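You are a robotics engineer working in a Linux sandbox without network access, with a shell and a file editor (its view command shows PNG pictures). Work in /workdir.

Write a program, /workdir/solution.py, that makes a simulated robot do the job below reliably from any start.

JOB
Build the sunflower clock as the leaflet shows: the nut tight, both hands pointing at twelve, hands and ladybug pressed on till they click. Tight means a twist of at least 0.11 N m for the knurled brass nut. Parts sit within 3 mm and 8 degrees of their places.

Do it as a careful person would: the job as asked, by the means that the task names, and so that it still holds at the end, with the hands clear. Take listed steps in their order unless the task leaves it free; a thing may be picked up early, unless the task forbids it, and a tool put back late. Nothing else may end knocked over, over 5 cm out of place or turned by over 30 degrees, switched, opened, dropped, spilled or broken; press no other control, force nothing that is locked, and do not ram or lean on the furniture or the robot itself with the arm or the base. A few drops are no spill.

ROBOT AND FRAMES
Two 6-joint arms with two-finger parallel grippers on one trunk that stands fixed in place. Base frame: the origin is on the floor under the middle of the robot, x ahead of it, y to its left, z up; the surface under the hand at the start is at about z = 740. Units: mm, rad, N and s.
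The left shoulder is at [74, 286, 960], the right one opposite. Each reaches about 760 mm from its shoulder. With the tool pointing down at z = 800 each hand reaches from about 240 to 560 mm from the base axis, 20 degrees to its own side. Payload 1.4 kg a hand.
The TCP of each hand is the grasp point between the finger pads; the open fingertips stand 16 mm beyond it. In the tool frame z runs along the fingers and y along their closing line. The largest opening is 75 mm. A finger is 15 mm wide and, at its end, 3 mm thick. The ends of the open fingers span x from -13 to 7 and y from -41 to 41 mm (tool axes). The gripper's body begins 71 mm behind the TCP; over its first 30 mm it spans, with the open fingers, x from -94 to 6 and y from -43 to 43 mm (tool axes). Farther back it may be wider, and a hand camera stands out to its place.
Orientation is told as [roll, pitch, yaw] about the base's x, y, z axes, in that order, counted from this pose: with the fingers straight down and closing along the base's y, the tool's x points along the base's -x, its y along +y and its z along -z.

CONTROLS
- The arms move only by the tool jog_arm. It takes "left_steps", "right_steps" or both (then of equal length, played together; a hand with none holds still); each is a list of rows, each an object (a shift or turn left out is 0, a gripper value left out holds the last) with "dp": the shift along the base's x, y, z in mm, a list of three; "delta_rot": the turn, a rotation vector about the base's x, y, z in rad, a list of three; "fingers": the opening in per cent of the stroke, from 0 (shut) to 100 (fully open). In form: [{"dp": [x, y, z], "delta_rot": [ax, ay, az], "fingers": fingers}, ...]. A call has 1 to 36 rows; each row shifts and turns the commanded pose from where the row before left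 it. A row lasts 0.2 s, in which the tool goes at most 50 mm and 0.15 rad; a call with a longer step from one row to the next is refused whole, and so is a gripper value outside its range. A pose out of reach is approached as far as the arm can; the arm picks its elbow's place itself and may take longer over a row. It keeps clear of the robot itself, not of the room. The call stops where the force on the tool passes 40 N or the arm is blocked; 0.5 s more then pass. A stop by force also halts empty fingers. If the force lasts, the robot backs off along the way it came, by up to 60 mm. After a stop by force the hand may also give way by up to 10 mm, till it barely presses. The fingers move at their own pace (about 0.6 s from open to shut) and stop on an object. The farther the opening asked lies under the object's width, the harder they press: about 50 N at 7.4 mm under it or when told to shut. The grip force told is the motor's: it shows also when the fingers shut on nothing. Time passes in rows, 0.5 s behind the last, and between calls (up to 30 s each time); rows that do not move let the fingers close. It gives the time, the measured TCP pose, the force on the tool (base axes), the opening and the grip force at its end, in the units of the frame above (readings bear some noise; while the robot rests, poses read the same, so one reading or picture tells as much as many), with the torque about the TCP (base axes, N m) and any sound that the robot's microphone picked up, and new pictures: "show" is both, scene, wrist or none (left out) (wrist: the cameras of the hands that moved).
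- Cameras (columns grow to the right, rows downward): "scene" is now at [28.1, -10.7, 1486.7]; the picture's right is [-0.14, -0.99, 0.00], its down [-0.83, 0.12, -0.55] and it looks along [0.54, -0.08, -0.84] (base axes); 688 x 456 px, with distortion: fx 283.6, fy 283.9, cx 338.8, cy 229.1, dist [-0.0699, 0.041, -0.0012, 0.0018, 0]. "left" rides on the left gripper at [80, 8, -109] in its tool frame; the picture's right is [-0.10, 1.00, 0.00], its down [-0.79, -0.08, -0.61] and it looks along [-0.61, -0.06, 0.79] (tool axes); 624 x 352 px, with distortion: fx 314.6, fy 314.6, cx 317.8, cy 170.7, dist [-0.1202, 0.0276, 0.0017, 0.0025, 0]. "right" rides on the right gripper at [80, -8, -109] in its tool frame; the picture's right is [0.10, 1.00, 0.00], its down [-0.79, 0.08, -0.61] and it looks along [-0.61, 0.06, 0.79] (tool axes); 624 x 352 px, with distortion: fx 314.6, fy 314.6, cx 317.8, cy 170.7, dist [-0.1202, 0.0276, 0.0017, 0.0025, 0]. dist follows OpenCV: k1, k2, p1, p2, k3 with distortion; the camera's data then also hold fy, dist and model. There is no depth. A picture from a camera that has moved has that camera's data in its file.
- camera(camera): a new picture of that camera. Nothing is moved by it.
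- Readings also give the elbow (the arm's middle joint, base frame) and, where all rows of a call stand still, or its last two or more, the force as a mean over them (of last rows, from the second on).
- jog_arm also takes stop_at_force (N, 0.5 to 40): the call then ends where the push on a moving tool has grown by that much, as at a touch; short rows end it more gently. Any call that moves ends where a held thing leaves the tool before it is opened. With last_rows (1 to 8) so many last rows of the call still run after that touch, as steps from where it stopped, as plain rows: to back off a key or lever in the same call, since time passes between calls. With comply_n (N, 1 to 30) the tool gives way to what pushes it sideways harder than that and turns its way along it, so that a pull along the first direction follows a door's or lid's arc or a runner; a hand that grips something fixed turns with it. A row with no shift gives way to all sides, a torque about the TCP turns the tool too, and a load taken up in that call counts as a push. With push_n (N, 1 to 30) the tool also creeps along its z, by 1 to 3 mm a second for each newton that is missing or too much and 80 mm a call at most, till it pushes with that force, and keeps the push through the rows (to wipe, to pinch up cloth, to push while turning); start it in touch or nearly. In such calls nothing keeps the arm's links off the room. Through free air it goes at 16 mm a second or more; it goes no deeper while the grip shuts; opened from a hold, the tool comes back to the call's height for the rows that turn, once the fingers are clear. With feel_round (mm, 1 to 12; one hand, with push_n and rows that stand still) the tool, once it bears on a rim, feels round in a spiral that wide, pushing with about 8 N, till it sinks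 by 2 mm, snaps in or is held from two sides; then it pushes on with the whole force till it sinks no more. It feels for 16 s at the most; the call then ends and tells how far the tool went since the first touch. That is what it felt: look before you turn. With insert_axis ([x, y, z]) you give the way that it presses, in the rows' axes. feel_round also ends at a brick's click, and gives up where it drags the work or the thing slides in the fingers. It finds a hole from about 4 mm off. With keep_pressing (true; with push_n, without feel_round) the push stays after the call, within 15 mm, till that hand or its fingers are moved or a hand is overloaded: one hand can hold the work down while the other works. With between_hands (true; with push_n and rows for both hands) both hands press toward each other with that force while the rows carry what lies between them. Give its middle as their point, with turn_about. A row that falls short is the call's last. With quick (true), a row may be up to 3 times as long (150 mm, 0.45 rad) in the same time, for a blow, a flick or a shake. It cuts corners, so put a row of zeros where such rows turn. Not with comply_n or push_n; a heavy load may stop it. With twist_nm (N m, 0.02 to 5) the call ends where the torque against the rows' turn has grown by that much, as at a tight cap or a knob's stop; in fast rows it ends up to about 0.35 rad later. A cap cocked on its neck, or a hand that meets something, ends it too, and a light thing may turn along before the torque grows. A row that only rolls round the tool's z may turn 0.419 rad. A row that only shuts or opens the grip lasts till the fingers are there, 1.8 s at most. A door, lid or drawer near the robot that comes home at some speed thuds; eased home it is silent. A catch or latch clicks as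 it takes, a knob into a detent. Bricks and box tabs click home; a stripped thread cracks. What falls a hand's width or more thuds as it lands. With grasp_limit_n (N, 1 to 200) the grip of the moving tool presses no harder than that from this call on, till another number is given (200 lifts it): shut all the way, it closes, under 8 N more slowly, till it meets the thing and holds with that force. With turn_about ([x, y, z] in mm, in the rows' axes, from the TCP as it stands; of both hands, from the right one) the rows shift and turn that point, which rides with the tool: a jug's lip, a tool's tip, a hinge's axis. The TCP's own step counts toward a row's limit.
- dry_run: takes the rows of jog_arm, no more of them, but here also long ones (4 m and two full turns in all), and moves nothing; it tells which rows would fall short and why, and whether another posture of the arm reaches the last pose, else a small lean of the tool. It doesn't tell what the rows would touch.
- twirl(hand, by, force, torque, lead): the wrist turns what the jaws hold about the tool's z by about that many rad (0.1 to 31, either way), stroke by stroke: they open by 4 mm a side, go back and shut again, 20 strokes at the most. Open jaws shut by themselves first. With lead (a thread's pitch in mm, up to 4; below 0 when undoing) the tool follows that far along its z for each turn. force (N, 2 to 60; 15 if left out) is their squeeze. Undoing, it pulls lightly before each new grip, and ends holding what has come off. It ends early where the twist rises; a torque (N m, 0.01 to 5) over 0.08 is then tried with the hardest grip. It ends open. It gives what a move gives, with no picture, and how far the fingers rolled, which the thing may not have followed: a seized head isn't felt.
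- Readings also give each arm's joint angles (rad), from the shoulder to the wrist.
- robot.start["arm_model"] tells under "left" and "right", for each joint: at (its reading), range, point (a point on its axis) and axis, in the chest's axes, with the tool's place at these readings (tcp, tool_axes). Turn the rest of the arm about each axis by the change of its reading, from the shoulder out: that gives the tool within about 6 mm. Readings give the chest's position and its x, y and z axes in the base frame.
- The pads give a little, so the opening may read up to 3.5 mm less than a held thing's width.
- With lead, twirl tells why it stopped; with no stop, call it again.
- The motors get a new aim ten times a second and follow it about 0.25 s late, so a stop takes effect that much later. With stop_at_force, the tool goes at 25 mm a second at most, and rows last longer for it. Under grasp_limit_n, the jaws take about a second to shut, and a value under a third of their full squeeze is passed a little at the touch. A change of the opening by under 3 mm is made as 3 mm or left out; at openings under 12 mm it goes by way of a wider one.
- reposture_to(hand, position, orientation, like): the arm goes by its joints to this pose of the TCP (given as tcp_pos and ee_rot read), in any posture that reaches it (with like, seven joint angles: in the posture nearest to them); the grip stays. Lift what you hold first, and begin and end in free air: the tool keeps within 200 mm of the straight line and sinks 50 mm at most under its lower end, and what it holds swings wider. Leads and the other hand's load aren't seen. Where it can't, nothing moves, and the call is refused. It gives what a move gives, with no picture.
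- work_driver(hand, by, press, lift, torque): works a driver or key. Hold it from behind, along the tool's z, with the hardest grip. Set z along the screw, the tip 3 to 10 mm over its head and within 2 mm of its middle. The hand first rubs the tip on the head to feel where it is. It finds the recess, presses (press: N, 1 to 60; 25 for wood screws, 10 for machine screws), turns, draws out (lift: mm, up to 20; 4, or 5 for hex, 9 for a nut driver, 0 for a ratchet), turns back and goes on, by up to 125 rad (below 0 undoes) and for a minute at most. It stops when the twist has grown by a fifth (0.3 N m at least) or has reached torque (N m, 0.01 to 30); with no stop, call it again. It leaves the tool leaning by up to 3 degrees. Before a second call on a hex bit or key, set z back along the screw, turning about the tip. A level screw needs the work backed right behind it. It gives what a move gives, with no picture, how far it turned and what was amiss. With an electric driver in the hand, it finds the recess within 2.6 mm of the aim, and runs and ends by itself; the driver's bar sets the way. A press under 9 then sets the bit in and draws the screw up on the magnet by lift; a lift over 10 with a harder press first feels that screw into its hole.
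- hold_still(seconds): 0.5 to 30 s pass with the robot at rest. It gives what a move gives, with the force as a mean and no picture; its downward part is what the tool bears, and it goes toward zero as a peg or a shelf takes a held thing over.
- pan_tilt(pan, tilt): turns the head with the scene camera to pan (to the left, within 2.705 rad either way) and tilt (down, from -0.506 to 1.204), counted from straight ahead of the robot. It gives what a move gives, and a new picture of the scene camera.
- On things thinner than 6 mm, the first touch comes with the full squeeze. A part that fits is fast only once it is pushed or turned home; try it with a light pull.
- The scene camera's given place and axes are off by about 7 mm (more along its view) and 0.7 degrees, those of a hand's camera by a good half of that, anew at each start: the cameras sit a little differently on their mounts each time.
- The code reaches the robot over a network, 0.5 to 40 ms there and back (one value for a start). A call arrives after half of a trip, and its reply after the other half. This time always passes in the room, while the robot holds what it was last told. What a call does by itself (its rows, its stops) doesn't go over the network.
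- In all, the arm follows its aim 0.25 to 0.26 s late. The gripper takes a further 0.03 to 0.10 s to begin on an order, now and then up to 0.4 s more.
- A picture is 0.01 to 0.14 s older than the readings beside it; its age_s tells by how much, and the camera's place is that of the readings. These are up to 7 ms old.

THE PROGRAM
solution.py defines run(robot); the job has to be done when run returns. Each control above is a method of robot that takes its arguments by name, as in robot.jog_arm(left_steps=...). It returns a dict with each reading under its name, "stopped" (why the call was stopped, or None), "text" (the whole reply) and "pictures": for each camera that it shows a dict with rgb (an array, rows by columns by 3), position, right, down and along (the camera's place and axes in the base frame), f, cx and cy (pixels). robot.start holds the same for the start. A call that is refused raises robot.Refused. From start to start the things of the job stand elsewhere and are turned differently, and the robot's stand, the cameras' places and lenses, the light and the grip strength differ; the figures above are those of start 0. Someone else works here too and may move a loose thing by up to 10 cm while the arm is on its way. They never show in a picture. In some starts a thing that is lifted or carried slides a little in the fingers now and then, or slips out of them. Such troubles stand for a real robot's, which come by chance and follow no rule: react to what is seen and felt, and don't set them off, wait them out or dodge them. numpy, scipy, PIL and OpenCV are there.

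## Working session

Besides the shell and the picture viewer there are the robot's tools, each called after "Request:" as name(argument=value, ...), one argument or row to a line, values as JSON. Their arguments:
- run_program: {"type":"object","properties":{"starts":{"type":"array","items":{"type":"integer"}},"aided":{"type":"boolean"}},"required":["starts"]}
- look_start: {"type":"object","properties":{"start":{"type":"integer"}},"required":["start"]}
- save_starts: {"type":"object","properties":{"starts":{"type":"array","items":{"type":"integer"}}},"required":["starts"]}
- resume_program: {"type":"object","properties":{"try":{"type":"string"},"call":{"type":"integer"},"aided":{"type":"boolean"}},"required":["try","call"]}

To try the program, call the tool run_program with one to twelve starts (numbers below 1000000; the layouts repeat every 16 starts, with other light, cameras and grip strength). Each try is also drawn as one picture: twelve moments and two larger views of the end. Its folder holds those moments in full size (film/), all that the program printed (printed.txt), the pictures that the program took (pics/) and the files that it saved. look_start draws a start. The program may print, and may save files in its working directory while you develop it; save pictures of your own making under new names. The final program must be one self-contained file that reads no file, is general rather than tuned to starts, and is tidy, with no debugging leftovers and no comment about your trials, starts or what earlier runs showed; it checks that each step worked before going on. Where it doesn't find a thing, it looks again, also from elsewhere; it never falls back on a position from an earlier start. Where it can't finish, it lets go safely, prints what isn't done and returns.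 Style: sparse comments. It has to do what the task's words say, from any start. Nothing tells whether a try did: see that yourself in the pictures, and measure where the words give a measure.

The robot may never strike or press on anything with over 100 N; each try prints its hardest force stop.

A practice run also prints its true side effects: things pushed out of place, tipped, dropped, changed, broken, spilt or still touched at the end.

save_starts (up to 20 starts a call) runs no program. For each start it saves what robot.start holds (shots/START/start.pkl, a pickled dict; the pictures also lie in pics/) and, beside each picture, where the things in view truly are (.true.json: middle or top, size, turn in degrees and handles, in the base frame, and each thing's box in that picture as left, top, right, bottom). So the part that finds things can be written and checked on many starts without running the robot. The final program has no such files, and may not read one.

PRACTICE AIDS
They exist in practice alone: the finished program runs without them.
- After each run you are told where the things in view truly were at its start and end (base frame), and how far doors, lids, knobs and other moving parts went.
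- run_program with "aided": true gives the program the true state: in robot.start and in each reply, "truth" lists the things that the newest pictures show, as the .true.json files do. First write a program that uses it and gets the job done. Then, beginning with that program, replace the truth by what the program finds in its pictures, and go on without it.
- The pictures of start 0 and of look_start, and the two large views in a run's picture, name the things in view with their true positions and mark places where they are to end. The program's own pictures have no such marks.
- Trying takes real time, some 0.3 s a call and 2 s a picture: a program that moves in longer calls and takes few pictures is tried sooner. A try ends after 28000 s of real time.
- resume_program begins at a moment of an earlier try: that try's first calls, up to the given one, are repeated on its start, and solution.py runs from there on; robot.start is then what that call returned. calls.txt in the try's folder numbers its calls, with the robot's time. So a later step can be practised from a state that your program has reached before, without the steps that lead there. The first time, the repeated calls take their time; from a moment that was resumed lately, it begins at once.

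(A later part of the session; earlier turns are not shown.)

```bash
cd /workdir && cat runs/028*/printed.txt; cut -c1-170 runs/028*/log.txt
```

```text
real 1138 s, 506 calls
[321] PLAN dial [ 513.2 -376.4] ('right', 0.0, 1.05) seat [0. 0.] via None
[322]    dial lead 0.24
[322]    dial 1.00 144 [  7.2 -10.7   0.2  -0.5   0.2  -0.7]
[323]    dial lead 0.29
[323]    dial 1.00 132 [-0.6 -0.2 -0.3 -0.1  0.1  0.4]
[324]    miss [ 1.1  0.4  1.  -0.3 -0.4  0.1]
[325]    dial lead 0.30
[325]    dial 0.94 119 [-0.   0.4 -0.1  0.5  0.3 -1. ]
[326]    clock 0.80 69 [-0.6 -4.   0.1 -0.1 -0.3  0.1]
[326]    dial lead 0.32
[326]    dial 0.93 119 [-0.  -0.  -0.1  0.1 -0.   0.7]
[326]    SLID 1.5 px
[326]   over [ 0.6  9.6 60.7  0.5  0.5  1.1]
[327]    clock 0.67 89 [ 0.1  0.9 -0.3 -0.   0.7  0.4]
[327]    dial lead 0.32
[327]    dial 0.92 118 [ 0.1  0.  -0.   0.   0.  -0.6]
[327]   hover [-2.1 -2.2 42.  -0.4 -0.3 -0.2]
[328]    clock 0.66 89 [-0.5 -0.4 -0.4 -0.5  0.5  0. ]
[328]    dial lead 0.32
[328]    dial 0.91 117 [ 0.1  0.1  0.  -0.1  0.  -0.7]
[328]   hover [ 1.8 -1.  32.1  0.7 -1.3 -0.3]
[330]   aimed [ 0.4 -0.3 21.   0.6 -0.4 -0.3]
[333]   landed None [ 0.5 -0.2  3.1] [ 0.2 -0.3  1.8  0.6 -0.5 -0.3] [0.1, 1.3, 5.5] 
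[337]    clock 0.70 222 [ 1.6  1.3  0.2  1.2 -0.6 -0.2]
[337]   seated 0.85 113 [-0.1 -0.9  1.5 -0.2 -0.3 -0.4]
[337] PLAN nut [ 274.9 -346.7] ('right', 0.0, 1.05) seat [0. 0.] via None
[338]    rack [np.float64(0.94), np.float64(0.33)] [ 5.  -5.9 -0.7 -0.3 -0.9  5.9]
[338]    nut 0.85 84 [-0.1 -0.4  0.   0.   0.  -0.7]
[339]    nut 0.77 73 [-0.5 -0.6 -0.   0.   0.   0.3]
[340]    miss [-0.6  0.5  0.3  0.3 -0.1  0.5]
[341]    nut 0.48 36 [ 0.4  0.8  0.   0.1 -0.  -0.6]
[342]    clock 0.73 273 [ 0.1 -1.7  0.6 -0.4 -0.5 -0.1]
[342]    nut 0.45 34 [ 0.2  0.1 -0.  -0.1  0.   0.1]
[342]    nut 0.40 29 [  1.6   0.4   0.1 -11.3   6.1   0.6]
[342]   over [ 0.3  4.8 46.1  0.7  0.3  0.4]
[343]    clock 0.72 251 [-0.1  1.   0.5 -0.  -0.2  0. ]
[343]    nut 0.51 38 [ 0.3  0.1  0.1 -0.1 -0.1  0.1]
[343]    nut 0.59 39 [  0.7   1.6  -0.6 -14.9   5.6   0.2]
[343]   hover [ 0.9 -0.1 29.7 -0.   0.2  0.3]
[344]    clock 0.73 244 [-0.5  0.1 -0.4  0.   0.  -0. ]
[344]    nut 0.36 27 [ 0.4  0.   0.2  0.1 -0.1  0. ]
[344]    nut 0.52 34 [  0.7   1.5  -0.5 -14.7   6.1   1. ]
[344]    SLID 5.8 px
[344]   hover [  1.9   1.5  19.4 -14.7   6.1   1.1]
[347]   aimed [  1.    0.4  17.2 -15.1   6.4   1.2]
[349]   landed None [ 1.6  1.3 15.1] [  0.7   1.5   5.4 -14.9   6.6   1.2] [-0.1, 0.7, 4.5] 
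[353]    clock 0.69 303 [ 1.5 -0.1 -0.5  0.2  0.8  0.2]
[356]   stroke 4.2 0.03 None [ 1.7 -3.1  1.3]
[359]    clock 0.71 313 [ 0.6  0.1  0.   0.1 -0.1 -0.1]
[363]   stroke 8.4 0.05 None [ 4.7 -3.3  2. ]
[366]    clock 0.70 304 [-0.1 -0.5  0.2 -0.1  0.   0.2]
[370]   stroke 12.6 0.02 None [ 3.1 -2.4  1.2]
[373]    clock 0.67 297 [ 0.1 -0.3 -0.5 -0.1  0.   0. ]
[376]   stroke 16.8 0.04 None [ 4.5 -3.2  0.5]
[379]    clock 0.66 291 [-0.3 -0.1  0.2 -0.1  0.  -0.1]
[382]   stroke 20.9 -0.02 None [ 5.1 -3.2  1.1]
[385]    clock 0.65 277 [ 0.4  0.2  0.   0.1 -0.  -0. ]
[388]   stroke 25.1 0.05 None [ 5.4 -3.6  0.6]
[391]    clock 0.66 282 [ 0.  -0.6  0.1 -0.   0.   0.1]
[394]   stroke 28.5 -0.03 stopped in row 27 (right hand): the torque grew by the amount asked; the commanded pose is now the measured one [ 6.7 -1.4  2.3]
[395]   slow 28.61 0.05 
[396]   slow 28.73 0.06 
[397]   slow 28.86 0.04 
[398]   slow 28.99 0.08 
[399]   slow 29.11 0.04 
[402]    clock 0.66 278 [-0.5  0.4 -0.7  0.3 -0.  -0.6]
[405]   stroke 33.3 0.02 None [ 4.3 -3.   0.3]
[408]    clock 0.65 273 [-0.4 -0.1 -0.4  0.2  0.  -0.3]
[411]   stroke 34.9 -0.02 stopped in row 14 (right hand): the torque grew by the amount asked; the commanded pose is now the measured one [-0.4  1.8 -0.1]
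[412]   slow 35.04 0.01 
[413]   slow 35.18 0.07 
[414]   slow 35.32 -0.02 
[415]   slow 35.45 0.04 
[416]   slow 35.58 0.04 
[417]   stroke 37.5 0.08 None [ 2.5 -3.3  1.7]
[420]    clock 0.69 289 [ 0.5 -0.6  1.2 -0.2  0.1  0.3]
[424]   stroke 38.0 -0.06 stopped in row 7 (right hand): the torque grew by the amount asked; the commanded pose is now the measured one [ 3.2 -1.   1.2]
[425]   slow 38.08 0.21 
[428] PLAN hour hand [ 313.1 -351.4] ('right', 0.0, 0) seat [0. 0.] via None
[429]    rack [np.float64(0.82), np.float64(0.39)] [-1.4  0.4  1.5 -0.2  0.3 -0.1]
[429]    hour hand 0.88 90 [ 0.  -0.   0.   0.  -0.1  0. ]
[430]    hour hand 0.91 83 [-1.6  0.6 -0.   0.1  0.1 -0. ]
[431]    miss [ 0.2 -0.3  1.1  0.4 -0.3  0.1]
[432]    hour hand 0.71 48 [ 0.6 -0.4 -0.  -0.   0.5 -0.2]
[433]    clock 0.77 351 [-0.6  0.5 -1.5 -0.  -1.   1.4]
[433]    hour hand 0.79 52 [-0.2  0.1  0.1 -0.  -0.2 -0.2]
[433]   over [ 2.6  0.1 40.6  0.6  0.9 -1.1]
[434]    clock 0.71 290 [-0.1  0.7  1.  -0.3 -0.3 -0.2]
[434]    hour hand 0.72 45 [-0.1  0.   0.  -0.3 -0.2 -0.1]
[434]   hover [ 1.5 -1.4 19.8  0.6  0.4 -0.1]
[437]   aimed [ 1.3  0.6 19.   1.2  0.7 -0.1]
[439]   landed 15.999999999999993 [ 1.3  0.6 18.8] [ 1.5  0.7 18.6  1.2  0.7 -0.1] [1.8, 1.0, 4.9] 
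[441]    clock 0.71 285 [ 0.   0.   0.3 -0.  -0.1  0. ]
[441]    hour hand 0.70 42 [-0.2  0.   0.3 -0.2 -0.6 -0. ]
[441]   hover [-1.4 -0.3 17.3 -0.   0.5  0.3]
[447]   aimed [ 4.5  2.4 17.6  0.1 -0.3 -0.1]
[449]   landed 15.999999999999993 [ 4.6  2.5 17.2] [ 4.5  2.3 17.2  0.1 -0.3 -0. ] [1.5, 0.8, 6.1] 
[451]    clock 0.73 295 [-0.5 -0.   0.4  0.   0.4 -0.1]
[451]    hour hand 0.73 44 [-0.3  0.1  0.3 -0.2 -0.8 -0.1]
[451]   hover [ 0.9  0.6 18.7 -0.  -0.3  0. ]
[452]   aimed [ 0.1  0.1 16.3 -0.2 -0.1  0. ]
[457]   landed None [-1.1 -0.6  6.2] [-0.9 -0.6  1.1 -0.6  0.5 -0. ] [0.5, -1.1, 4.3] 
[458]   press 12 [-3.5, -2.4, 10.0]  [ 0.3 -0.2 -1.6]
[459]   press 17 [-2.4, -1.1, 13.9] snap [ 0.1 -0.6 -2.7]
[462]    clock 0.72 306 [-1.2 -0.6 -0.2 -0.1  0.2  0. ]
[462]   seated 0.85 78 [ 0.3  0.1  0.1 -0.1 -0.4  0.3]
[462] PLAN minute hand [ 355.2 -345.7] ('right', 0.0, 0) seat [0. 0.] via None
[463]    rack [np.float64(0.85), np.float64(0.48)] [ 0.2  1.9  0.8  0.   0.1 -0. ]
[463]    minute hand 0.96 123 [-0.1  0.  -0.   0.   0.1  0. ]
[464]    minute hand 0.99 110 [-1.1  0.2 -0.1  0.1  0.2 -0.1]
[465]    miss [ 0.9  1.2  1.3  0.4  0.3 -0.1]
[466]    minute hand 0.86 71 [ 0.5 -0.2  0.   0.1 -0.   1.5]
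[467]    clock 0.71 334 [ 1.1 -0.7 -0.6 -0.1 -0.1 -0.3]
[467]    minute hand 0.82 68 [ 0.1  0.   0.2 -0.  -1.  -0.1]
[467]   over [ 1.   1.7 31.1  0.7  0.   0.1]
[468]    clock 0.72 304 [-0.  -0.  -0.2  0.  -0.   0. ]
[468]    minute hand 0.80 66 [ 0.2 -0.   0.   0.1 -0.4  0.1]
[468]   hover [ 0.5  0.6 13.6  0.4  0.1  0.1]
[470]   aimed [ 1.3  0.9 10.   0.3  0.2  0.3]
[472]   landed 6.799999999999997 [1.1 1.5 9.6] [1.1 1.5 9.1 0.8 0.2 0.3] [-0.8, -0.2, 5.4] 
[474]    clock 0.72 288 [-0.3  0.9  0.7  0.1 -0.1  0.1]
[474]    minute hand 0.86 70 [-0.  -0.   0.2  0.1 -0.5  0. ]
[474]   hover [ 0.6 -1.7  8.4  0.2  0.3 -0.1]
[480]   aimed [-0.1  0.4  6.9  0.5  1.1 -0. ]
[483]   landed None [-0.1  0.4  6.5] [-0.4  0.4  1.6  0.5  1.1 -0.2] [-0.2, 0.6, 5.4] 
[484]   press 12 [-0.4, 0.7, 11.6]  [ 0.4 -0.5 -1.1]
[485]   press 17 [-1.8, -1.0, 13.2] snap [ 0.1 -0.8 -2.4]
[488]    clock 0.72 335 [ 0.   0.3 -0.2  0.1  0.2  0.3]
[488]   seated 0.91 106 [ 0.5  0.3  0.1 -0.2 -0.4 -0.3]
[488] PLAN ladybug [ 545.5 -101.4] ('right', -0.35, 2.59) seat [-172.    0.] via None
[489]    ladybug 0.73 20 [-6.   2.2  0.   0.  -0.   1. ]
[490]    ladybug 0.60 14 [ 0.1 -0.5  0.  -0.  -0.  -1.1]
[491]    miss [ 0.1  0.1 -0.7 -0.2 -0.2 -0.1]
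[492]    ladybug 0.38 4 [ 0.1 -0.  -0.   0.   0.  -0. ]
[493]    clock 0.62 112 [-1.1  7.2 -1.8  0.6  0.2  0.7]
[493]    ladybug 0.53 23 [ 0.1 -0.1 -0.2 -0.2  0.1  0.1]
[493]    ladybug 0.72 31 [-0.8  0.1 -0.6 -1.7  4.7 -7.7]
[493]    SLID 3.5 px
[493]   over [ 1.4 -0.3 29.6 -2.2  5.1 -8.5]
[494]    clock 0.53 95 [0.4 1.  0.1 0.2 0.1 0.3]
[494]    ladybug 0.59 25 [-0.4  0.2 -0.1 -0.1 -0.2 -0.3]
[494]   hover [ 0.9  3.4 12.1 -0.3  0.2 -0.3]
[498]   aimed [ 1.1  0.8  7.6 -2.   1.   0. ]
[500]   landed None [ 1.2 -0.6  1.9] [ 1.2 -0.4  1.5 -2.5  1.6 -0. ] [-1.1, -0.2, 8.1] 
[501]   press 12 [-1.6, 0.0, 11.9]  [-0.1 -0.6 -0.4]
[502]   press 17 [1.1, -0.3, 13.7] snap [-0.2 -0.7 -1.1]
[505]    clock 0.68 102 [-0.5 -0.7 -0.4 -0.1 -0.2 -0.2]
[505]   seated 0.55 31 [ 0.7  0.2 -0.1 -0.   0.1 -1. ]
```

View /workdir/runs/028_start4/film.png

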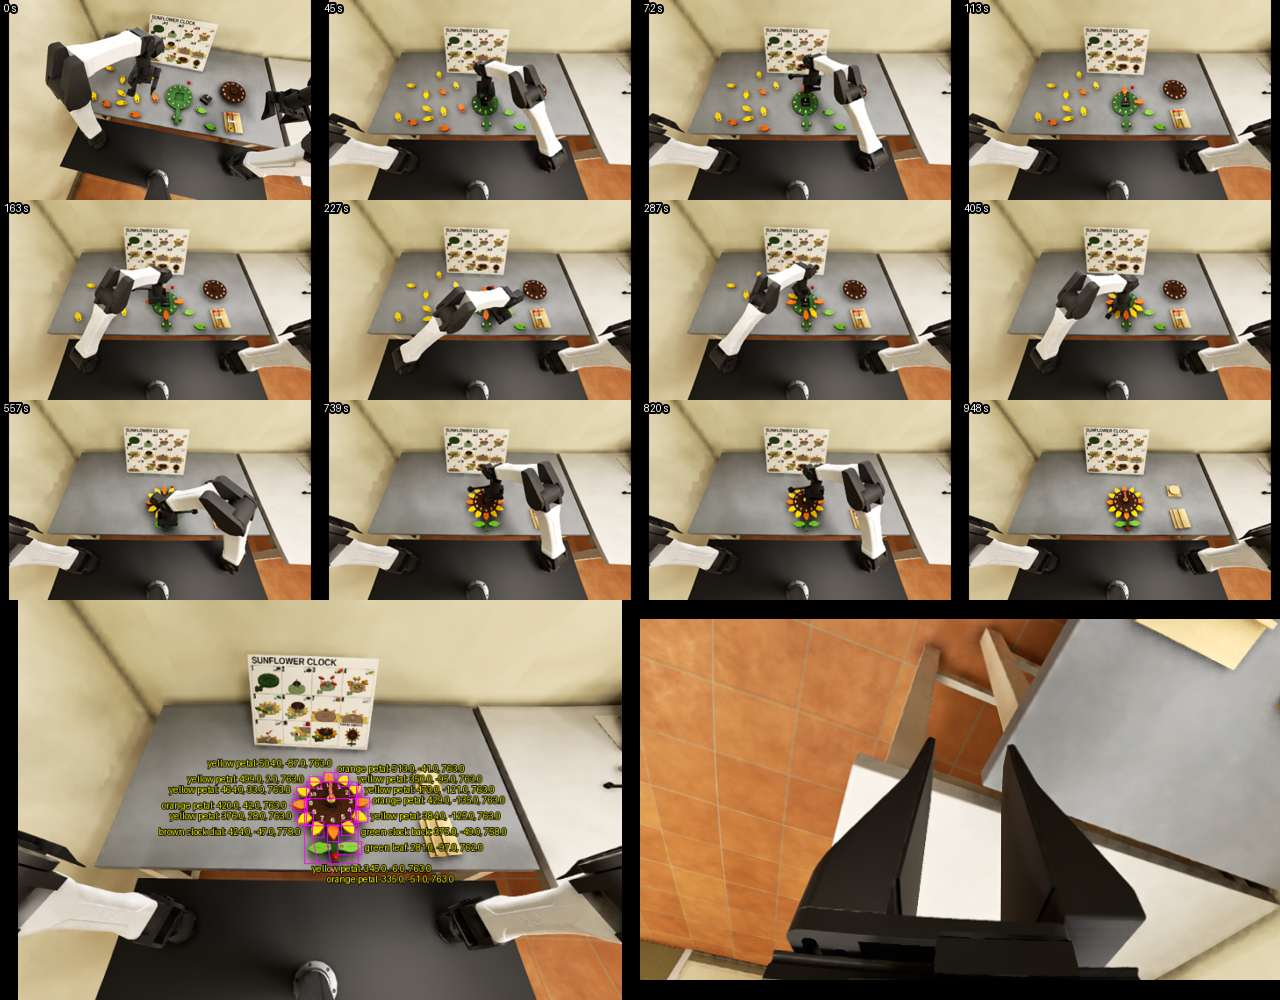

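```bash
cd /workdir && ls && wc -l src/* && cat build.sh && cat src/10_geom.py src/20_vision.py
```

```text
build.sh
dev
pics
runs
shots
solution.py
src
start0
view
  111 src/10_geom.py
  293 src/20_vision.py
   32 src/25_hand.py
  136 src/30_parts.py
  114 src/35_find.py
   63 src/40_kin.py
  179 src/45_arm.py
  226 src/50_bench.py
  194 src/60_plan.py
  320 src/70_hands.py
   96 src/80_job.py
 1764 total
#!/bin/sh
# usage: build.sh [dev file to append]; without one, the final program
cd /workdir
if [ -n "$1" ]; then cat src/[0-9]*.py $1 > solution.py; else cat src/[0-9]*.py | grep -v '#D$' > solution.py; fi
import cmath
import functools
import itertools
import math

import cv2
import numpy as np
from scipy.optimize import least_squares, linear_sum_assignment
from scipy.spatial import ConvexHull
from scipy.spatial.transform import Rotation

TABLE = 740.0
DOWN = np.diag([-1.0, 1.0, -1.0])
UP = np.array([0.0, 0.0, 1.0])
HERE = np.eye(4)


# ---------------------------------------------------------------- geometry

def rot(v):
    return cv2.Rodrigues(np.asarray(v, float))[0]


def rotvec(R):
    return Rotation.from_matrix(R).as_rotvec()


def pose(p=(0, 0, 0), R=None):
    T = np.eye(4)
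    T[:3, 3] = p
    if R is not None:
        T[:3, :3] = R
    return T


def flat(x, y, z, yaw=0.0):
    return pose((x, y, z), rot([0, 0, yaw]))


def raised(T, h):
    return pose(T[:3, 3] + UP * h, T[:3, :3])


def levelled(T, z):
    return flat(T[0, 3], T[1, 3], z, heading(T))


def inv(T):
    return pose(-T[:3, :3].T @ T[:3, 3], T[:3, :3].T)


def apply(T, P):
    return np.asarray(P, float) @ T[:3, :3].T + T[:3, 3]


def twist(x):
    return pose(x[:3], rot(x[3:]))


def untwist(T):
    return np.r_[T[:3, 3], rotvec(T[:3, :3])]


def heading(T):
    return math.atan2(T[1, 0], T[0, 0])


def lean(T):
    return math.acos(min(1.0, max(-1.0, T[2, 2])))


def wrap(a):
    return (a + math.pi) % (2 * math.pi) - math.pi


def norm(v):
    return float(np.linalg.norm(v))


def unit(v):
    return v / (np.linalg.norm(v, axis=-1, keepdims=True) + 1e-12)


def circle(r, n=24, at=(0, 0)):
    a = np.arange(n) * 2 * math.pi / n
    return np.c_[np.cos(a), np.sin(a)] * r + at


def rect(x0, x1, y0, y1):
    return np.array([[x0, y0], [x1, y0], [x1, y1], [x0, y1]], float)


def turned(outline, a):
    return outline @ rot([0, 0, a])[:2, :2].T


def inset(outline, d):
    e = unit(np.roll(outline, -1, 0) - outline)
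    n1 = np.c_[-e[:, 1], e[:, 0]]
    n0 = np.roll(n1, 1, 0)
    return outline + d * (n0 + n1) / (1 + (n0 * n1).sum(1))[:, None]


def ring(outline, z):
    return np.c_[outline, np.full(len(outline), float(z))]


def prism(outline, z0, z1, bevel=0.0):
    if not bevel:
        return [ring(outline, z0), ring(outline, z1)]
    return [ring(outline, z0), ring(outline, z1 - bevel), ring(inset(outline, bevel), z1)]


# ---------------------------------------------------------------- pictures

def ramp(x, a, b):
    return np.clip((x - a) / (b - a), 0, 1)


def band(x, a, b, c, d):
    return ramp(x, a, b) * ramp(x, d, c)


# Membership in a colour class by hue, saturation and value (the table's value is 1).
COLOURS = {
    "green": lambda h, s, v: band(h, 72, 88, 150, 170) * ramp(s, 0.2, 0.45) * ramp(v, 0.05, 0.12),
    "leaf": lambda h, s, v: band(h, 66, 78, 112, 125) * ramp(s, 0.3, 0.6) * ramp(v, 0.15, 0.3),
    "yellow": lambda h, s, v: band(h, 30, 38, 62, 75) * ramp(s, 0.35, 0.65) * ramp(v, 0.3, 0.5),
    "orange": lambda h, s, v: band(h, 4, 11, 30, 42) * ramp(s, 0.35, 0.65) * ramp(v, 0.3, 0.5),
    "red": lambda h, s, v: band(h, -30, -15, 10, 22) * ramp(s, 0.35, 0.6) * ramp(v, 0.25, 0.45),
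    "wood": lambda h, s, v: band(h, 10, 22, 55, 80) * ramp(s, 0.1, 0.22) * ramp(v, 0.3, 0.55),
    "brass": lambda h, s, v: band(h, 15, 25, 58, 70) * ramp(s, 0.6, 0.8) * ramp(v, 0.2, 0.35),
    "pin": lambda h, s, v: band(h, 10, 20, 60, 76) * ramp(s, 0.4, 0.65),
    "brown": lambda h, s, v: band(h, -25, -8, 35, 50) * ramp(s, 0.18, 0.42) * ramp(v, 1.35, 1.0),
    "white": lambda h, s, v: ramp(s, 0.38, 0.18) * ramp(v, 0.6, 1.0),
    "black": lambda h, s, v: ramp(v, 0.75, 0.4),
    "bright": lambda h, s, v: ramp(s, 0.3, 0.18) * ramp(v, 1.2, 1.4),
    "table": lambda h, s, v: ramp(s, 0.3, 0.18) * band(v, 0.4, 0.6, 1.25, 1.45),
}


class View:
    """A picture with its lens and the camera's pose T in the room."""

    def __init__(self, pic, T=None):
        self.K = np.array([[pic["f"], 0, pic["cx"]], [0, pic["fy"], pic["cy"]], [0, 0, 1]])
        self.dist = np.array(pic["dist"], float)
        given = pose(pic["position"], np.array([pic["right"], pic["down"], pic["along"]]).T)
        self.T = given if T is None else T
        self.raw = pic["rgb"]
        self.size = np.array(self.raw.shape[1::-1])
        rgb = self.raw.astype(np.float32)
        few = rgb[::3, ::3].reshape(-1, 3)
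        top = few.max(1)
        grey = (top - few.min(1) < 0.24 * top) & (top > 70) & (top < 225)
        table = np.median(few[grey], axis=0) if grey.sum() > 300 else np.array([135.0, 132.0, 128.0])
        self.rgb = cv2.GaussianBlur(rgb / table.astype(np.float32), (0, 0), 0.6)
        h, self.s, self.v = cv2.split(cv2.cvtColor(self.rgb, cv2.COLOR_RGB2HSV))
        self.h = np.where(h > 270, h - 360, h)
        self.maps, self.hand = {}, []

    def colour(self, name):
        if name not in self.maps:
            self.maps[name] = COLOURS[name](self.h, self.s, self.v).astype(np.float32)
        return self.maps[name]

    def pixels(self, X):
        """Pixels of points given in the camera's frame."""
        k1, k2, p1, p2, k3 = self.dist
        z = np.maximum(X[..., 2], 1.0)
        x, y = np.clip(X[..., 0] / z, -3, 3), np.clip(X[..., 1] / z, -3, 3)
        r = x * x + y * y
        g = 1 + r * (k1 + r * (k2 + r * k3))
        u = x * g + 2 * p1 * x * y + p2 * (r + 2 * x * x)
        w = y * g + 2 * p2 * x * y + p1 * (r + 2 * y * y)
        return np.stack([u * self.K[0, 0] + self.K[0, 2], w * self.K[1, 1] + self.K[1, 2]], -1)

    def project(self, P):
        return self.pixels(apply(inv(self.T), P))

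    def rays(self, uv):
        """Directions in the camera's frame, with a depth of 1."""
        uv = np.asarray(uv, float).reshape(-1, 1, 2)
        xy = cv2.undistortPointsIter(uv, self.K, self.dist, None, None, (1, 12, 0)).reshape(-1, 2)
        return np.c_[xy, np.ones(len(xy))]

    def onto(self, uv, z):
        d = self.rays(uv) @ self.T[:3, :3].T
        return self.T[:3, 3] + d * ((z - self.T[2, 3]) / np.minimum(d[:, 2], -1e-3))[:, None]

    def masked(self):
        """Where the camera's own gripper fills the picture."""
        mask = np.zeros(self.v.shape, np.uint8)
        for shape, T in self.hand:
            X = apply(T, shape.points)
            for k in range(len(shape.colours)):
                mine = X[(shape.solid == k) & (np.hypot(X[:, 0], X[:, 1]) < 1.7 * X[:, 2])]
                if len(mine):
                    cv2.fillConvexPoly(mask, cv2.convexHull(self.pixels(mine).round().astype(np.int32)), 1)
        return cv2.dilate(mask, np.ones((7, 7), np.uint8))

    def within(self, uv, margin=0):
        return ((uv >= margin) & (uv <= self.size - 1 - margin)).all(-1)


def sample(image, uv):
    uv = uv.astype(np.float32)
    return cv2.remap(image, uv[..., 0], uv[..., 1], cv2.INTER_LINEAR, borderMode=cv2.BORDER_REPLICATE)


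class Shape:
    """Solids as (colour, rings from bottom to top), and holes as (colour, outline, colour inside)."""

    def __init__(self, solids, holes=(), step=2.0):
        self.colours = [c for c, _ in solids]
        self.corners = np.vstack([r for _, rings in solids for r in rings])
        self.blocks = [np.vstack(rings) for _, rings in solids]
        self.rims = [rim for _, rim, _ in holes]
        self.radius, self.top = np.linalg.norm(self.corners[:, :2], axis=1).max(), self.corners[:, 2].max()
        self.middle = (self.blocks[0].max(0) + self.blocks[0].min(0)) / 2
        self.bound = np.linalg.norm(self.corners - self.middle, axis=1).max()
        self.planes, self.balls, edges = [], [], []
        for k, (_, rings) in enumerate(solids):
            pts = np.vstack(rings)
            eq = ConvexHull(pts).equations
            self.planes.append(eq[np.unique(eq.round(3), axis=0, return_index=True)[1]])
            mid = (pts.max(0) + pts.min(0)) / 2
            self.balls.append((mid, np.linalg.norm(pts - mid, axis=1).max()))
            nxt = [np.roll(r, -1, 0) for r in rings]
            sides = [unit(np.cross(b1 - a0, b0 - a1) * -1) for a0, a1, b0, b1 in zip(rings, nxt, rings[1:], nxt[1:])]
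            sides = [s * np.sign((s * (r - r.mean(0))).sum()) for s, r in zip(sides, rings)]
            caps = [np.tile(unit(np.cross(r, n).sum(0)) * sign, (len(r), 1))
                    for r, n, sign in ((rings[0], nxt[0], -1), (rings[-1], nxt[-1], 1))]
            faces = [caps[0]] + sides + [caps[1]]
            for i, r in enumerate(rings):
                edges += [(*e, k, -1) for e in zip(r, nxt[i], faces[i], faces[i + 1])]
            for i, s in enumerate(sides):
                edges += [(*e, k, -1) for e in zip(rings[i], rings[i + 1], np.roll(s, 1, 0), s)]
        self.walls, self.starts = np.vstack(self.planes), np.cumsum([0] + [len(p) for p in self.planes[:-1]])
        self.holes = [(c, inner) for c, _, inner in holes]
        for j, (_, rim, _) in enumerate(holes):
            nxt = np.roll(rim, -1, 0)
            up = unit(np.cross(rim, nxt).sum(0))
            edges += [(a, b, up, np.cross(up, unit(b - a)), -1, j) for a, b in zip(rim, nxt)]
        a, b, n1, n2, solid, hole = (np.array(x) for x in zip(*edges))
        self.a, self.b = a, b
        count = np.maximum(1, np.round(np.linalg.norm(b - a, axis=1) / step)).astype(int)
        self.edge = np.repeat(np.arange(len(a)), count)
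        self.t = np.concatenate([(np.arange(n) + 0.5) / n for n in count])[:, None]
        e = self.edge
        self.points = a[e] + (b - a)[e] * self.t
        self.along = unit(b - a)[e]
        self.weight = np.minimum(1.0, np.linalg.norm(b - a, axis=1) / step)[e]
        self.n1, self.n2, self.solid, self.hole = n1[e], n2[e], solid[e], hole[e]


def cast(rays, things, skip=None):
    """Depth and colour of what rays from the camera meet first; things are (shape, pose in the camera)."""
    depth = np.full(len(rays), np.inf)
    colour = np.full(len(rays), "", dtype="U8")
    length = (rays * rays).sum(1)
    for i, (shape, T) in enumerate(things):
        m = apply(T, shape.middle)
        if (m @ m - (rays @ m) ** 2 / length).min() > shape.bound ** 2:
            continue
        o, d = inv(T)[:3, 3], rays @ T[:3, :3]
        for k, (eq, (mid, radius)) in enumerate(zip(shape.planes, shape.balls)):
            m = mid - o
            near = m @ m - (d @ m) ** 2 / length < radius ** 2
            if i == 0 and skip is not None:
                near &= skip != k
            idx = np.flatnonzero(near)
            if not len(idx):
                continue
            slope = d[idx] @ eq[:, :3].T
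            t = -(eq[:, :3] @ o + eq[:, 3]) / np.where(np.abs(slope) < 1e-9, 1e-9, slope)
            enter = np.where(slope < -1e-9, t, -np.inf).max(1)
            leave = np.where(slope >= -1e-9, t, np.inf).min(1)
            hit = (enter < leave) & (enter > 0) & (enter < depth[idx])
            depth[idx[hit]] = enter[hit]
            colour[idx[hit]] = shape.colours[k]
    return depth, colour


def outline(view, shape, T, others, margin=2.5):
    """Visible outline samples of a shape at T (camera frame): indices, outward normals, colours within and without."""
    sight = inv(T)[:3, 3] - shape.points
    f1, f2 = (shape.n1 * sight).sum(1), (shape.n2 * sight).sum(1)
    idx = np.flatnonzero(np.where(shape.hole < 0, f1 * f2 < 0, f1 > 0.25 * np.linalg.norm(sight, axis=1)))
    X = apply(T, shape.points[idx])
    uv = view.pixels(X)
    keep = view.within(uv, 4) & (X[:, 2] > 20)
    idx, X, uv = idx[keep], X[keep], uv[keep]
    if not len(idx):
        return idx, uv, np.array([], "U8"), np.array([], "U8"), np.zeros(0)
    tangent = view.pixels(X + 0.5 * shape.along[idx] @ T[:3, :3].T) - uv
    span = np.linalg.norm(tangent, axis=1)
    normal = unit(np.c_[tangent[:, 1], -tangent[:, 0]])
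    hole = shape.hole[idx]
    out = np.where(hole[:, None] < 0, shape.n1[idx] + shape.n2[idx], shape.n2[idx])
    normal *= np.sign(((view.pixels(X + 0.5 * out @ T[:3, :3].T) - uv) * normal).sum(1))[:, None]
    inner = np.array([shape.colours[s] if h < 0 else shape.holes[h][0] for s, h in zip(shape.solid[idx], hole)], "U8")
    things = [(shape, T)] + list(others)
    skip = shape.solid[idx]
    depth, colour = cast(view.rays(np.r_[uv - margin * normal, uv + margin * normal]), things, np.r_[skip, skip])
    (d_in, d_out), (c_in, outer) = np.split(depth, 2), np.split(colour, 2)
    slack = X[:, 2] - 2.5 * margin * X[:, 2] / view.K[0, 0]
    outer = np.where(hole < 0, outer, np.array([shape.holes[h][1] if h >= 0 else "" for h in hole], "U8"))
    keep = ((d_in > slack) | ((c_in == inner) & (hole < 0))) & (d_out > slack) & (outer != inner)
    weight = shape.weight[idx] * np.minimum(1.0, span * 2 * X[:, 2] / view.K[0, 0]) ** 2
    return idx[keep], normal[keep], inner[keep], outer[keep], weight[keep]


def edges_near(view, uv, normal, inner, outer, reach):
    """Offset along each normal to the nearest edge with the right colour within, and its strength."""
    s = np.arange(-reach - 3, reach + 3.01, 0.5)
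    grid = uv[:, None] + s[None, :, None] * normal[:, None]
    member = np.zeros(grid.shape[:2], np.float32)
    for name in set(inner):
        rows = inner == name
        member[rows] = sample(view.colour(name), grid[rows])
    rgb = sample(view.rgb, grid)
    dark = outer == "hole"
    member[dark] = rgb[dark].max(2) / np.maximum(rgb[dark].max((1, 2)), 0.2)[:, None]
    drop = (member[:, 2:-10] + member[:, 4:-8] - member[:, 8:-4] - member[:, 10:-2]) / 2
    k = (drop * np.exp(-0.25 * (s[6:-6] / reach) ** 2)).argmax(1)
    n = np.arange(len(uv))
    strength, k = drop[n, k], k + 6
    within, without = rgb[n, k - 5], rgb[n, k + 5]
    # Judged across the part's own colour, its shading doesn't shift the edge.
    own = unit(within)
    vivid = ~dark & ~np.isin(inner, ("black", "brown", "white")) & ~np.isin(outer, ("black", "brown"))
    axis = without - within
    axis -= own * (own * axis).sum(1, keepdims=True) * np.where(vivid & (inner != "wood"), 0.85, 0.0)[:, None]
    line = (rgb * unit(axis)[:, None]).sum(2)
    slope = np.pad(line[:, 2:] - line[:, :-2], ((0, 0), (1, 1)))
    window = k[:, None] + np.arange(-4, 5)
    j = window[n, slope[n[:, None], window].argmax(1)]
    a, b, c = slope[n, j - 1], slope[n, j], slope[n, j + 1]
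    offset = s[j] + 0.5 * np.clip(0.5 * (a - c) / np.minimum(a - 2 * b + c, -1e-6), -1, 1)
    return offset, ramp(strength, 0.15, 0.5) * ramp(b, 0.01, 0.04)


class Fit:
    def __init__(self, T, share, count):
        self.T, self.share, self.count = T, share, count

    def good(self, share=0.6, count=20):
        return self.share >= share and self.count >= count


def fit(view, parts, T, sigma, others=(), reaches=(8, 5, 3, 2, 2)):
    """Refines the pose T (camera frame) of a group of (shape, pose in the group) on its outlines.

    sigma is the doubt about the prior pose, in the group's own axes. Others may hide parts of it."""
    prior = T
    firm = 1 / np.asarray(sigma, float) ** 2
    share, count, P, drawn = 0.0, 0, None, None
    for reach in reaches:
        if P is None or np.abs(view.pixels(apply(T, P)) - drawn).mean() > 1.0:
            found = []
            for i, (shape, at) in enumerate(parts):
                rest = [(s, T @ a) for j, (s, a) in enumerate(parts) if j != i] + list(others)
                idx, normal, inner, outer, weight = outline(view, shape, T @ at, rest)
                found.append((apply(at, shape.points[idx]), normal, inner, outer, weight))
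            P, normal, inner, outer, weight = (np.concatenate(x) for x in zip(*found))
            if len(P) < 6:
                return Fit(T, 0.0, 0)
            drawn = view.pixels(apply(T, P))
        uv = view.pixels(apply(T, P))
        offset, strength = edges_near(view, uv, normal, inner, outer, reach)
        goal = (uv * normal).sum(1) + offset
        for scale in np.maximum(0.5, reach * np.array([0.6, 0.4, 0.25, 0.2])):
            here = (view.pixels(apply(T, P)) * normal).sum(1)
            J = np.stack([((view.pixels(apply(T @ twist(d), P)) * normal).sum(1) - here) / d.sum()
                          for d in np.diag([1e-2] * 3 + [1e-4] * 3)], 1)
            miss = goal - here
            w = weight * strength / (1 + (miss / scale) ** 2) ** 2 / max(1.0, scale) ** 2
            H = J.T @ (J * w[:, None])
            T = T @ twist(np.linalg.solve(H + np.diag(firm), J.T @ (w * miss) - firm * untwist(inv(prior) @ T)))
        agree = weight * (np.abs(miss) < 1.2) * (strength > 0.3)
        share, count = agree.sum() / weight.sum(), agree.sum()
    return Fit(T, share, count)


def refine(view, parts, T, sigma, others=(), reaches=(8, 5, 3, 2, 2)):
    """As fit, with all poses in the room and the camera's own gripper in the way."""
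    eye = inv(view.T)
    found = fit(view, parts, eye @ T, sigma, view.hand + [(s, eye @ U) for s, U in others], reaches)
    found.T = view.T @ found.T
    return found


def gap(points, things):
    """The least distance of points from things, given as (shape, pose); at most 30."""
    least = 30.0
    for shape, T in things:
        P = (points - T[:3, 3]) @ T[:3, :3]
        P = P[(np.hypot(P[:, 0], P[:, 1]) < shape.radius + least) & (P[:, 2] < shape.top + least)]
        if len(P):
            out = P @ shape.walls[:, :3].T + shape.walls[:, 3]
            least = min(least, np.maximum.reduceat(out, shape.starts, axis=1).min())
    return least
```

```bash
cd /workdir && cat src/25_hand.py src/30_parts.py
```

```text
# ---------------------------------------------------------------- the gripper

SIDE = {"right": 1, "left": -1}
TIP = 16.0
# Sections of a finger: z, rear x, front x, inner y, outer y.
FINGER_END = [(-30, -46.5, 7, 2.3, 15.5), (-9.5, -26.8, 7, 0.6, 7.1), (TIP, -5.2, 7, 0, 2.75)]
FINGER_ROOTS = ([(-60.9, -66, 7, 1.7, 25.1), (-52.7, -60, 7, 1.7, 25.1)],
                [(-68.6, -66, 5.6, 2.7, 24.5), (-47.7, -56, 5.6, 2.7, 24.4)])


@functools.lru_cache(maxsize=None)
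def gripper(side, width):
    def span(x0, x1, y0, y1, sign):
        return rect(x0, x1, *sorted((sign * (width / 2 + y0), sign * (width / 2 + y1))))

    solids = [("black", prism(rect(-94, -0.9, -37.8, 37.8), -100, -68.9))]
    for sign, root, front in zip((SIDE[side], -SIDE[side]), FINGER_ROOTS, (-20, 5.7)):
        rings = [ring(span(*s[1:], sign), s[0]) for s in root + FINGER_END]
        solids += [("black", rings[:4]), ("black", rings[3:]),
                   ("black", prism(span(-94, front, -35, 20, sign), -72, -61.7))]
    return Shape(solids)


@functools.lru_cache(maxsize=None)
def gripper_points(side, width):
    """Points on the gripper and its camera, dense on the fingers' ends."""
    P = gripper(side, width).points
    box = np.array(list(itertools.product((-21, 0, 21), (-21, 0, 21), (-23, 0))))
    camera = box @ rot([0, -0.657, 0]).T + [80, -8 * SIDE[side], -109]
    return np.vstack([P[P[:, 2] > -25][::2], P[P[:, 2] <= -25][::9], camera])


# ---------------------------------------------------------------- the kit
# Each part's origin is on its underside, under its hole; x points to twelve or to its tip.

DECK, PEG_TOP, PEG_RING, BUG_PIN = 16.0, 27.0, 68.0, -172.0
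RAIL, DIAL_STAND = 18.0, 24.0


def mirrored(half):
    half = np.array(half, float)
    return np.vstack([half * [1, -1], half[::-1]])


def keyed(half, cut):
    return np.array([[-half, -half], [half, -half], [half, half - cut], [half - cut, half], [-half, half]])


def rod(radius, z0, z1, bevel=0.0, x=0.0, n=16):
    return prism(circle(radius, n, (x, 0)), z0, z1, bevel)


def back_shape():
    boards = [circle(86.2, 48), rect(-183.4, -80, -10.4, 10.4), rect(-155.4, -134.6, -29.3, 29.3)]
    pegs = [turned(rect(-7, 7, -3, 3) + [PEG_RING, 0], k * math.pi / 6) for k in range(12)]
    pegs += [rect(-4.1, 4.1, -4.1, 4.1) + [-145, y] for y in (19, -19)]
    return Shape([("green", prism(b, 0, DECK, 0.4)) for b in boards]
                 + [("wood", prism(p, DECK, PEG_TOP, 0.9)) for p in pegs]
                 + [("pin", rod(2.6, DECK, 37, 0.6, 44, 10)), ("pin", rod(3, DECK, 23.5, 0.6, BUG_PIN, 12))])


def movement_shape():
    return Shape([("black", prism(keyed(28.2, 14.1), 0, 22, 1)), ("pin", rod(5.05, 22, 46.9, 0.8)),
                  ("white", rod(3.2, 46.9, 56.4, 0.4)), ("pin", rod(1.7, 56.4, 64.6, 0.6, n=10))])


def petal_shape(colour):
    half = [(-11.9, 7.9), (5, 11.8), (16.7, 15.6), (26.4, 16.5), (37.1, 13.4), (47.5, 7), (54.4, 1.6)]
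    return Shape([(colour, prism(mirrored(half), 0, 13.8, 1.8))],
                 [(colour, ring(rect(-7.25, 7.25, -3.2, 3.2), 13.8), "hole")])


def leaf_shape():
    half = [(-10.1, 8), (3.9, 11.5), (17.7, 17), (28, 18.1), (39.7, 14.5), (50.9, 7.5), (58.2, 1.7)]
    return Shape([("leaf", prism(mirrored(half), 0, 14, 1.8))],
                 [("leaf", ring(rect(-4.35, 4.35, -4.35, 4.35), 14), "hole")])


def dial_shape():
    return Shape([("brown", rod(78.2, 0, 5, 0.5, n=48)), ("brown", rod(20.5, 5, 14.7, n=24))],
                 [("brown", ring(circle(5.5, 16), 14.7), "hole")])


def nut_shape(foot):
    return Shape([("brass", rod(12.85, foot, 8.5, 0.5, n=24))], [("brass", ring(circle(5.1, 16), 8.5), "hole")], 1.2)


def hand_shape(colour, hub, hole, blade):
    return Shape([(colour, rod(hub, 0, 8.5, n=24)), (colour, prism(mirrored(blade), 0, 1.5))],
                 [(colour, ring(circle(hole, 12), 8.5), "hole")], 1.2)


def ladybug_shape():
    dome = [ring(circle(10.6 * math.cos(a)), 7.8 + 8.6 * math.sin(a)) for a in (0, 0.35, 0.7, 1.05, 1.35)]
    head = [ring(circle(4.4 * math.cos(a), 12, (9.8, 0)), 5 + 4.4 * math.sin(a)) for a in (-1.2, -0.6, 0, 0.6, 1.2)]
    return Shape([("red", [ring(circle(10.6), 0)] + dome), ("black", head)], step=1.2)


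def rack_shape():
    rails = [prism(rect(x - 2.7, x + 2.7, -58.5, 58.5), 7.7, RAIL) for x in (0, 33.3)]
    return Shape([("wood", p) for p in [prism(rect(-19.5, 78.3, -60.7, 60.7), 0, 7.7)] + rails])


SHAPES = {
    "back": back_shape(), "movement": movement_shape(), "orange petal": petal_shape("orange"),
    "yellow petal": petal_shape("yellow"), "leaf": leaf_shape(), "dial": dial_shape(), "nut": nut_shape(0),
    "hour hand": hand_shape("white", 7.9, 2.95, [(7, 2.65), (29, 5.4), (43, 0.95)]),
    "minute hand": hand_shape("red", 7.6, 1.7, [(7, 2.5), (45.2, 3.65), (66.5, 0.7)]),
    "ladybug": ladybug_shape(), "rack": rack_shape(),
}
# On the dial the nut's side mirrors the brown, and only its top shows.
NUT_TOP = nut_shape(7.7)
STAND = Shape([("wood", rod(58, 0, DIAL_STAND))])
LEAFLET = Shape([("white", [ring(rect(0, 220, -215, 215), 0), ring(rect(110, 115, -215, 215), 280)])], step=100)
ON_RACK = {"nut": flat(0, -44, RAIL), "hour hand": flat(0, 0, RAIL), "minute hand": flat(0, 42, RAIL)}


def petal_seat(hour):
    return flat(0, 0, 0, -hour * math.pi / 6) @ flat(PEG_RING, 0, DECK)


# The leaflet's steps: each kind with its seats on the back.
SEATS = {
    "movement": [flat(0, 0, 8)],
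    "orange petal": [petal_seat(h) for h in range(12) if h % 3 == 0],
    "yellow petal": [petal_seat(h) for h in range(12) if h % 3],
    "leaf": [flat(-145, 19 * s, DECK, s * math.pi / 2) for s in (1, -1)],
    "dial": [flat(0, 0, 31)],
    "nut": [flat(0, 0, 46.8)],
    "hour hand": [flat(0, 0, 56.6)],
    "minute hand": [flat(0, 0, 65.8)],
    "ladybug": [flat(BUG_PIN, 0, DECK)],
}

# Heights at which a part that is off its mark comes to stand on its way down.
LEDGES = {
    "movement": [DECK], "orange petal": [PEG_TOP], "yellow petal": [PEG_TOP], "leaf": [PEG_TOP],
    "dial": [72.6, 64.4, 54.9, 37], "nut": [72.6, 64.4], "hour hand": [72.6, 64.4], "minute hand": [72.6],
    "ladybug": [23.5],
}
TIGHTEST = {"dial": 54.9, "nut": 64.4}
THREAD_START = 53.9
SNAPS = ("hour hand", "minute hand", "ladybug")

ENDS, SIDES = (0, math.pi), (math.pi / 2, -math.pi / 2)
ANY = tuple(k * math.pi / 6 for k in range(12))
ALONG = tuple(a + b for a in ENDS for b in (0, 0.55, -0.55))


def holds(yaws, x, z, width):
    """For each heading to take a part by: where the fingertips go (along x, above the underside) and its width there."""
    return dict.fromkeys(yaws, (x, z, width))


PETAL_HOLDS = {**holds(ENDS, 25, 2.5, 33), **holds(SIDES, 21.25, 2.5, 66.3)}
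HOLDS = {
    "movement": holds(ANY[::3], 0, 10.5, 56.4), "orange petal": PETAL_HOLDS, "yellow petal": PETAL_HOLDS,
    "leaf": {**holds(ENDS, 26, 2.5, 36), **holds(SIDES, 24.05, 2.5, 68.3)}, "dial": holds(ANY, 0, 7, 41.5),
    "nut": holds(ANY, 0, 2.5, 25.7), "hour hand": holds(ALONG, 0, 2, 15.8), "minute hand": holds(ALONG, 0, 2, 15.5),
    "ladybug": holds(ALONG, 0, 1.5, 21),
}
# Where a fingertip draws a part: so much nearer than its middle, and so high.
PRESS_AT = {
    "movement": (18, 22), "orange petal": (0, 13.8), "yellow petal": (0, 13.8), "leaf": (0, 14), "dial": (50, 5),
    "nut": (0, 8.5), "hour hand": (0, 8.5), "minute hand": (0, 8.5), "ladybug": (-2, 16),
}
```

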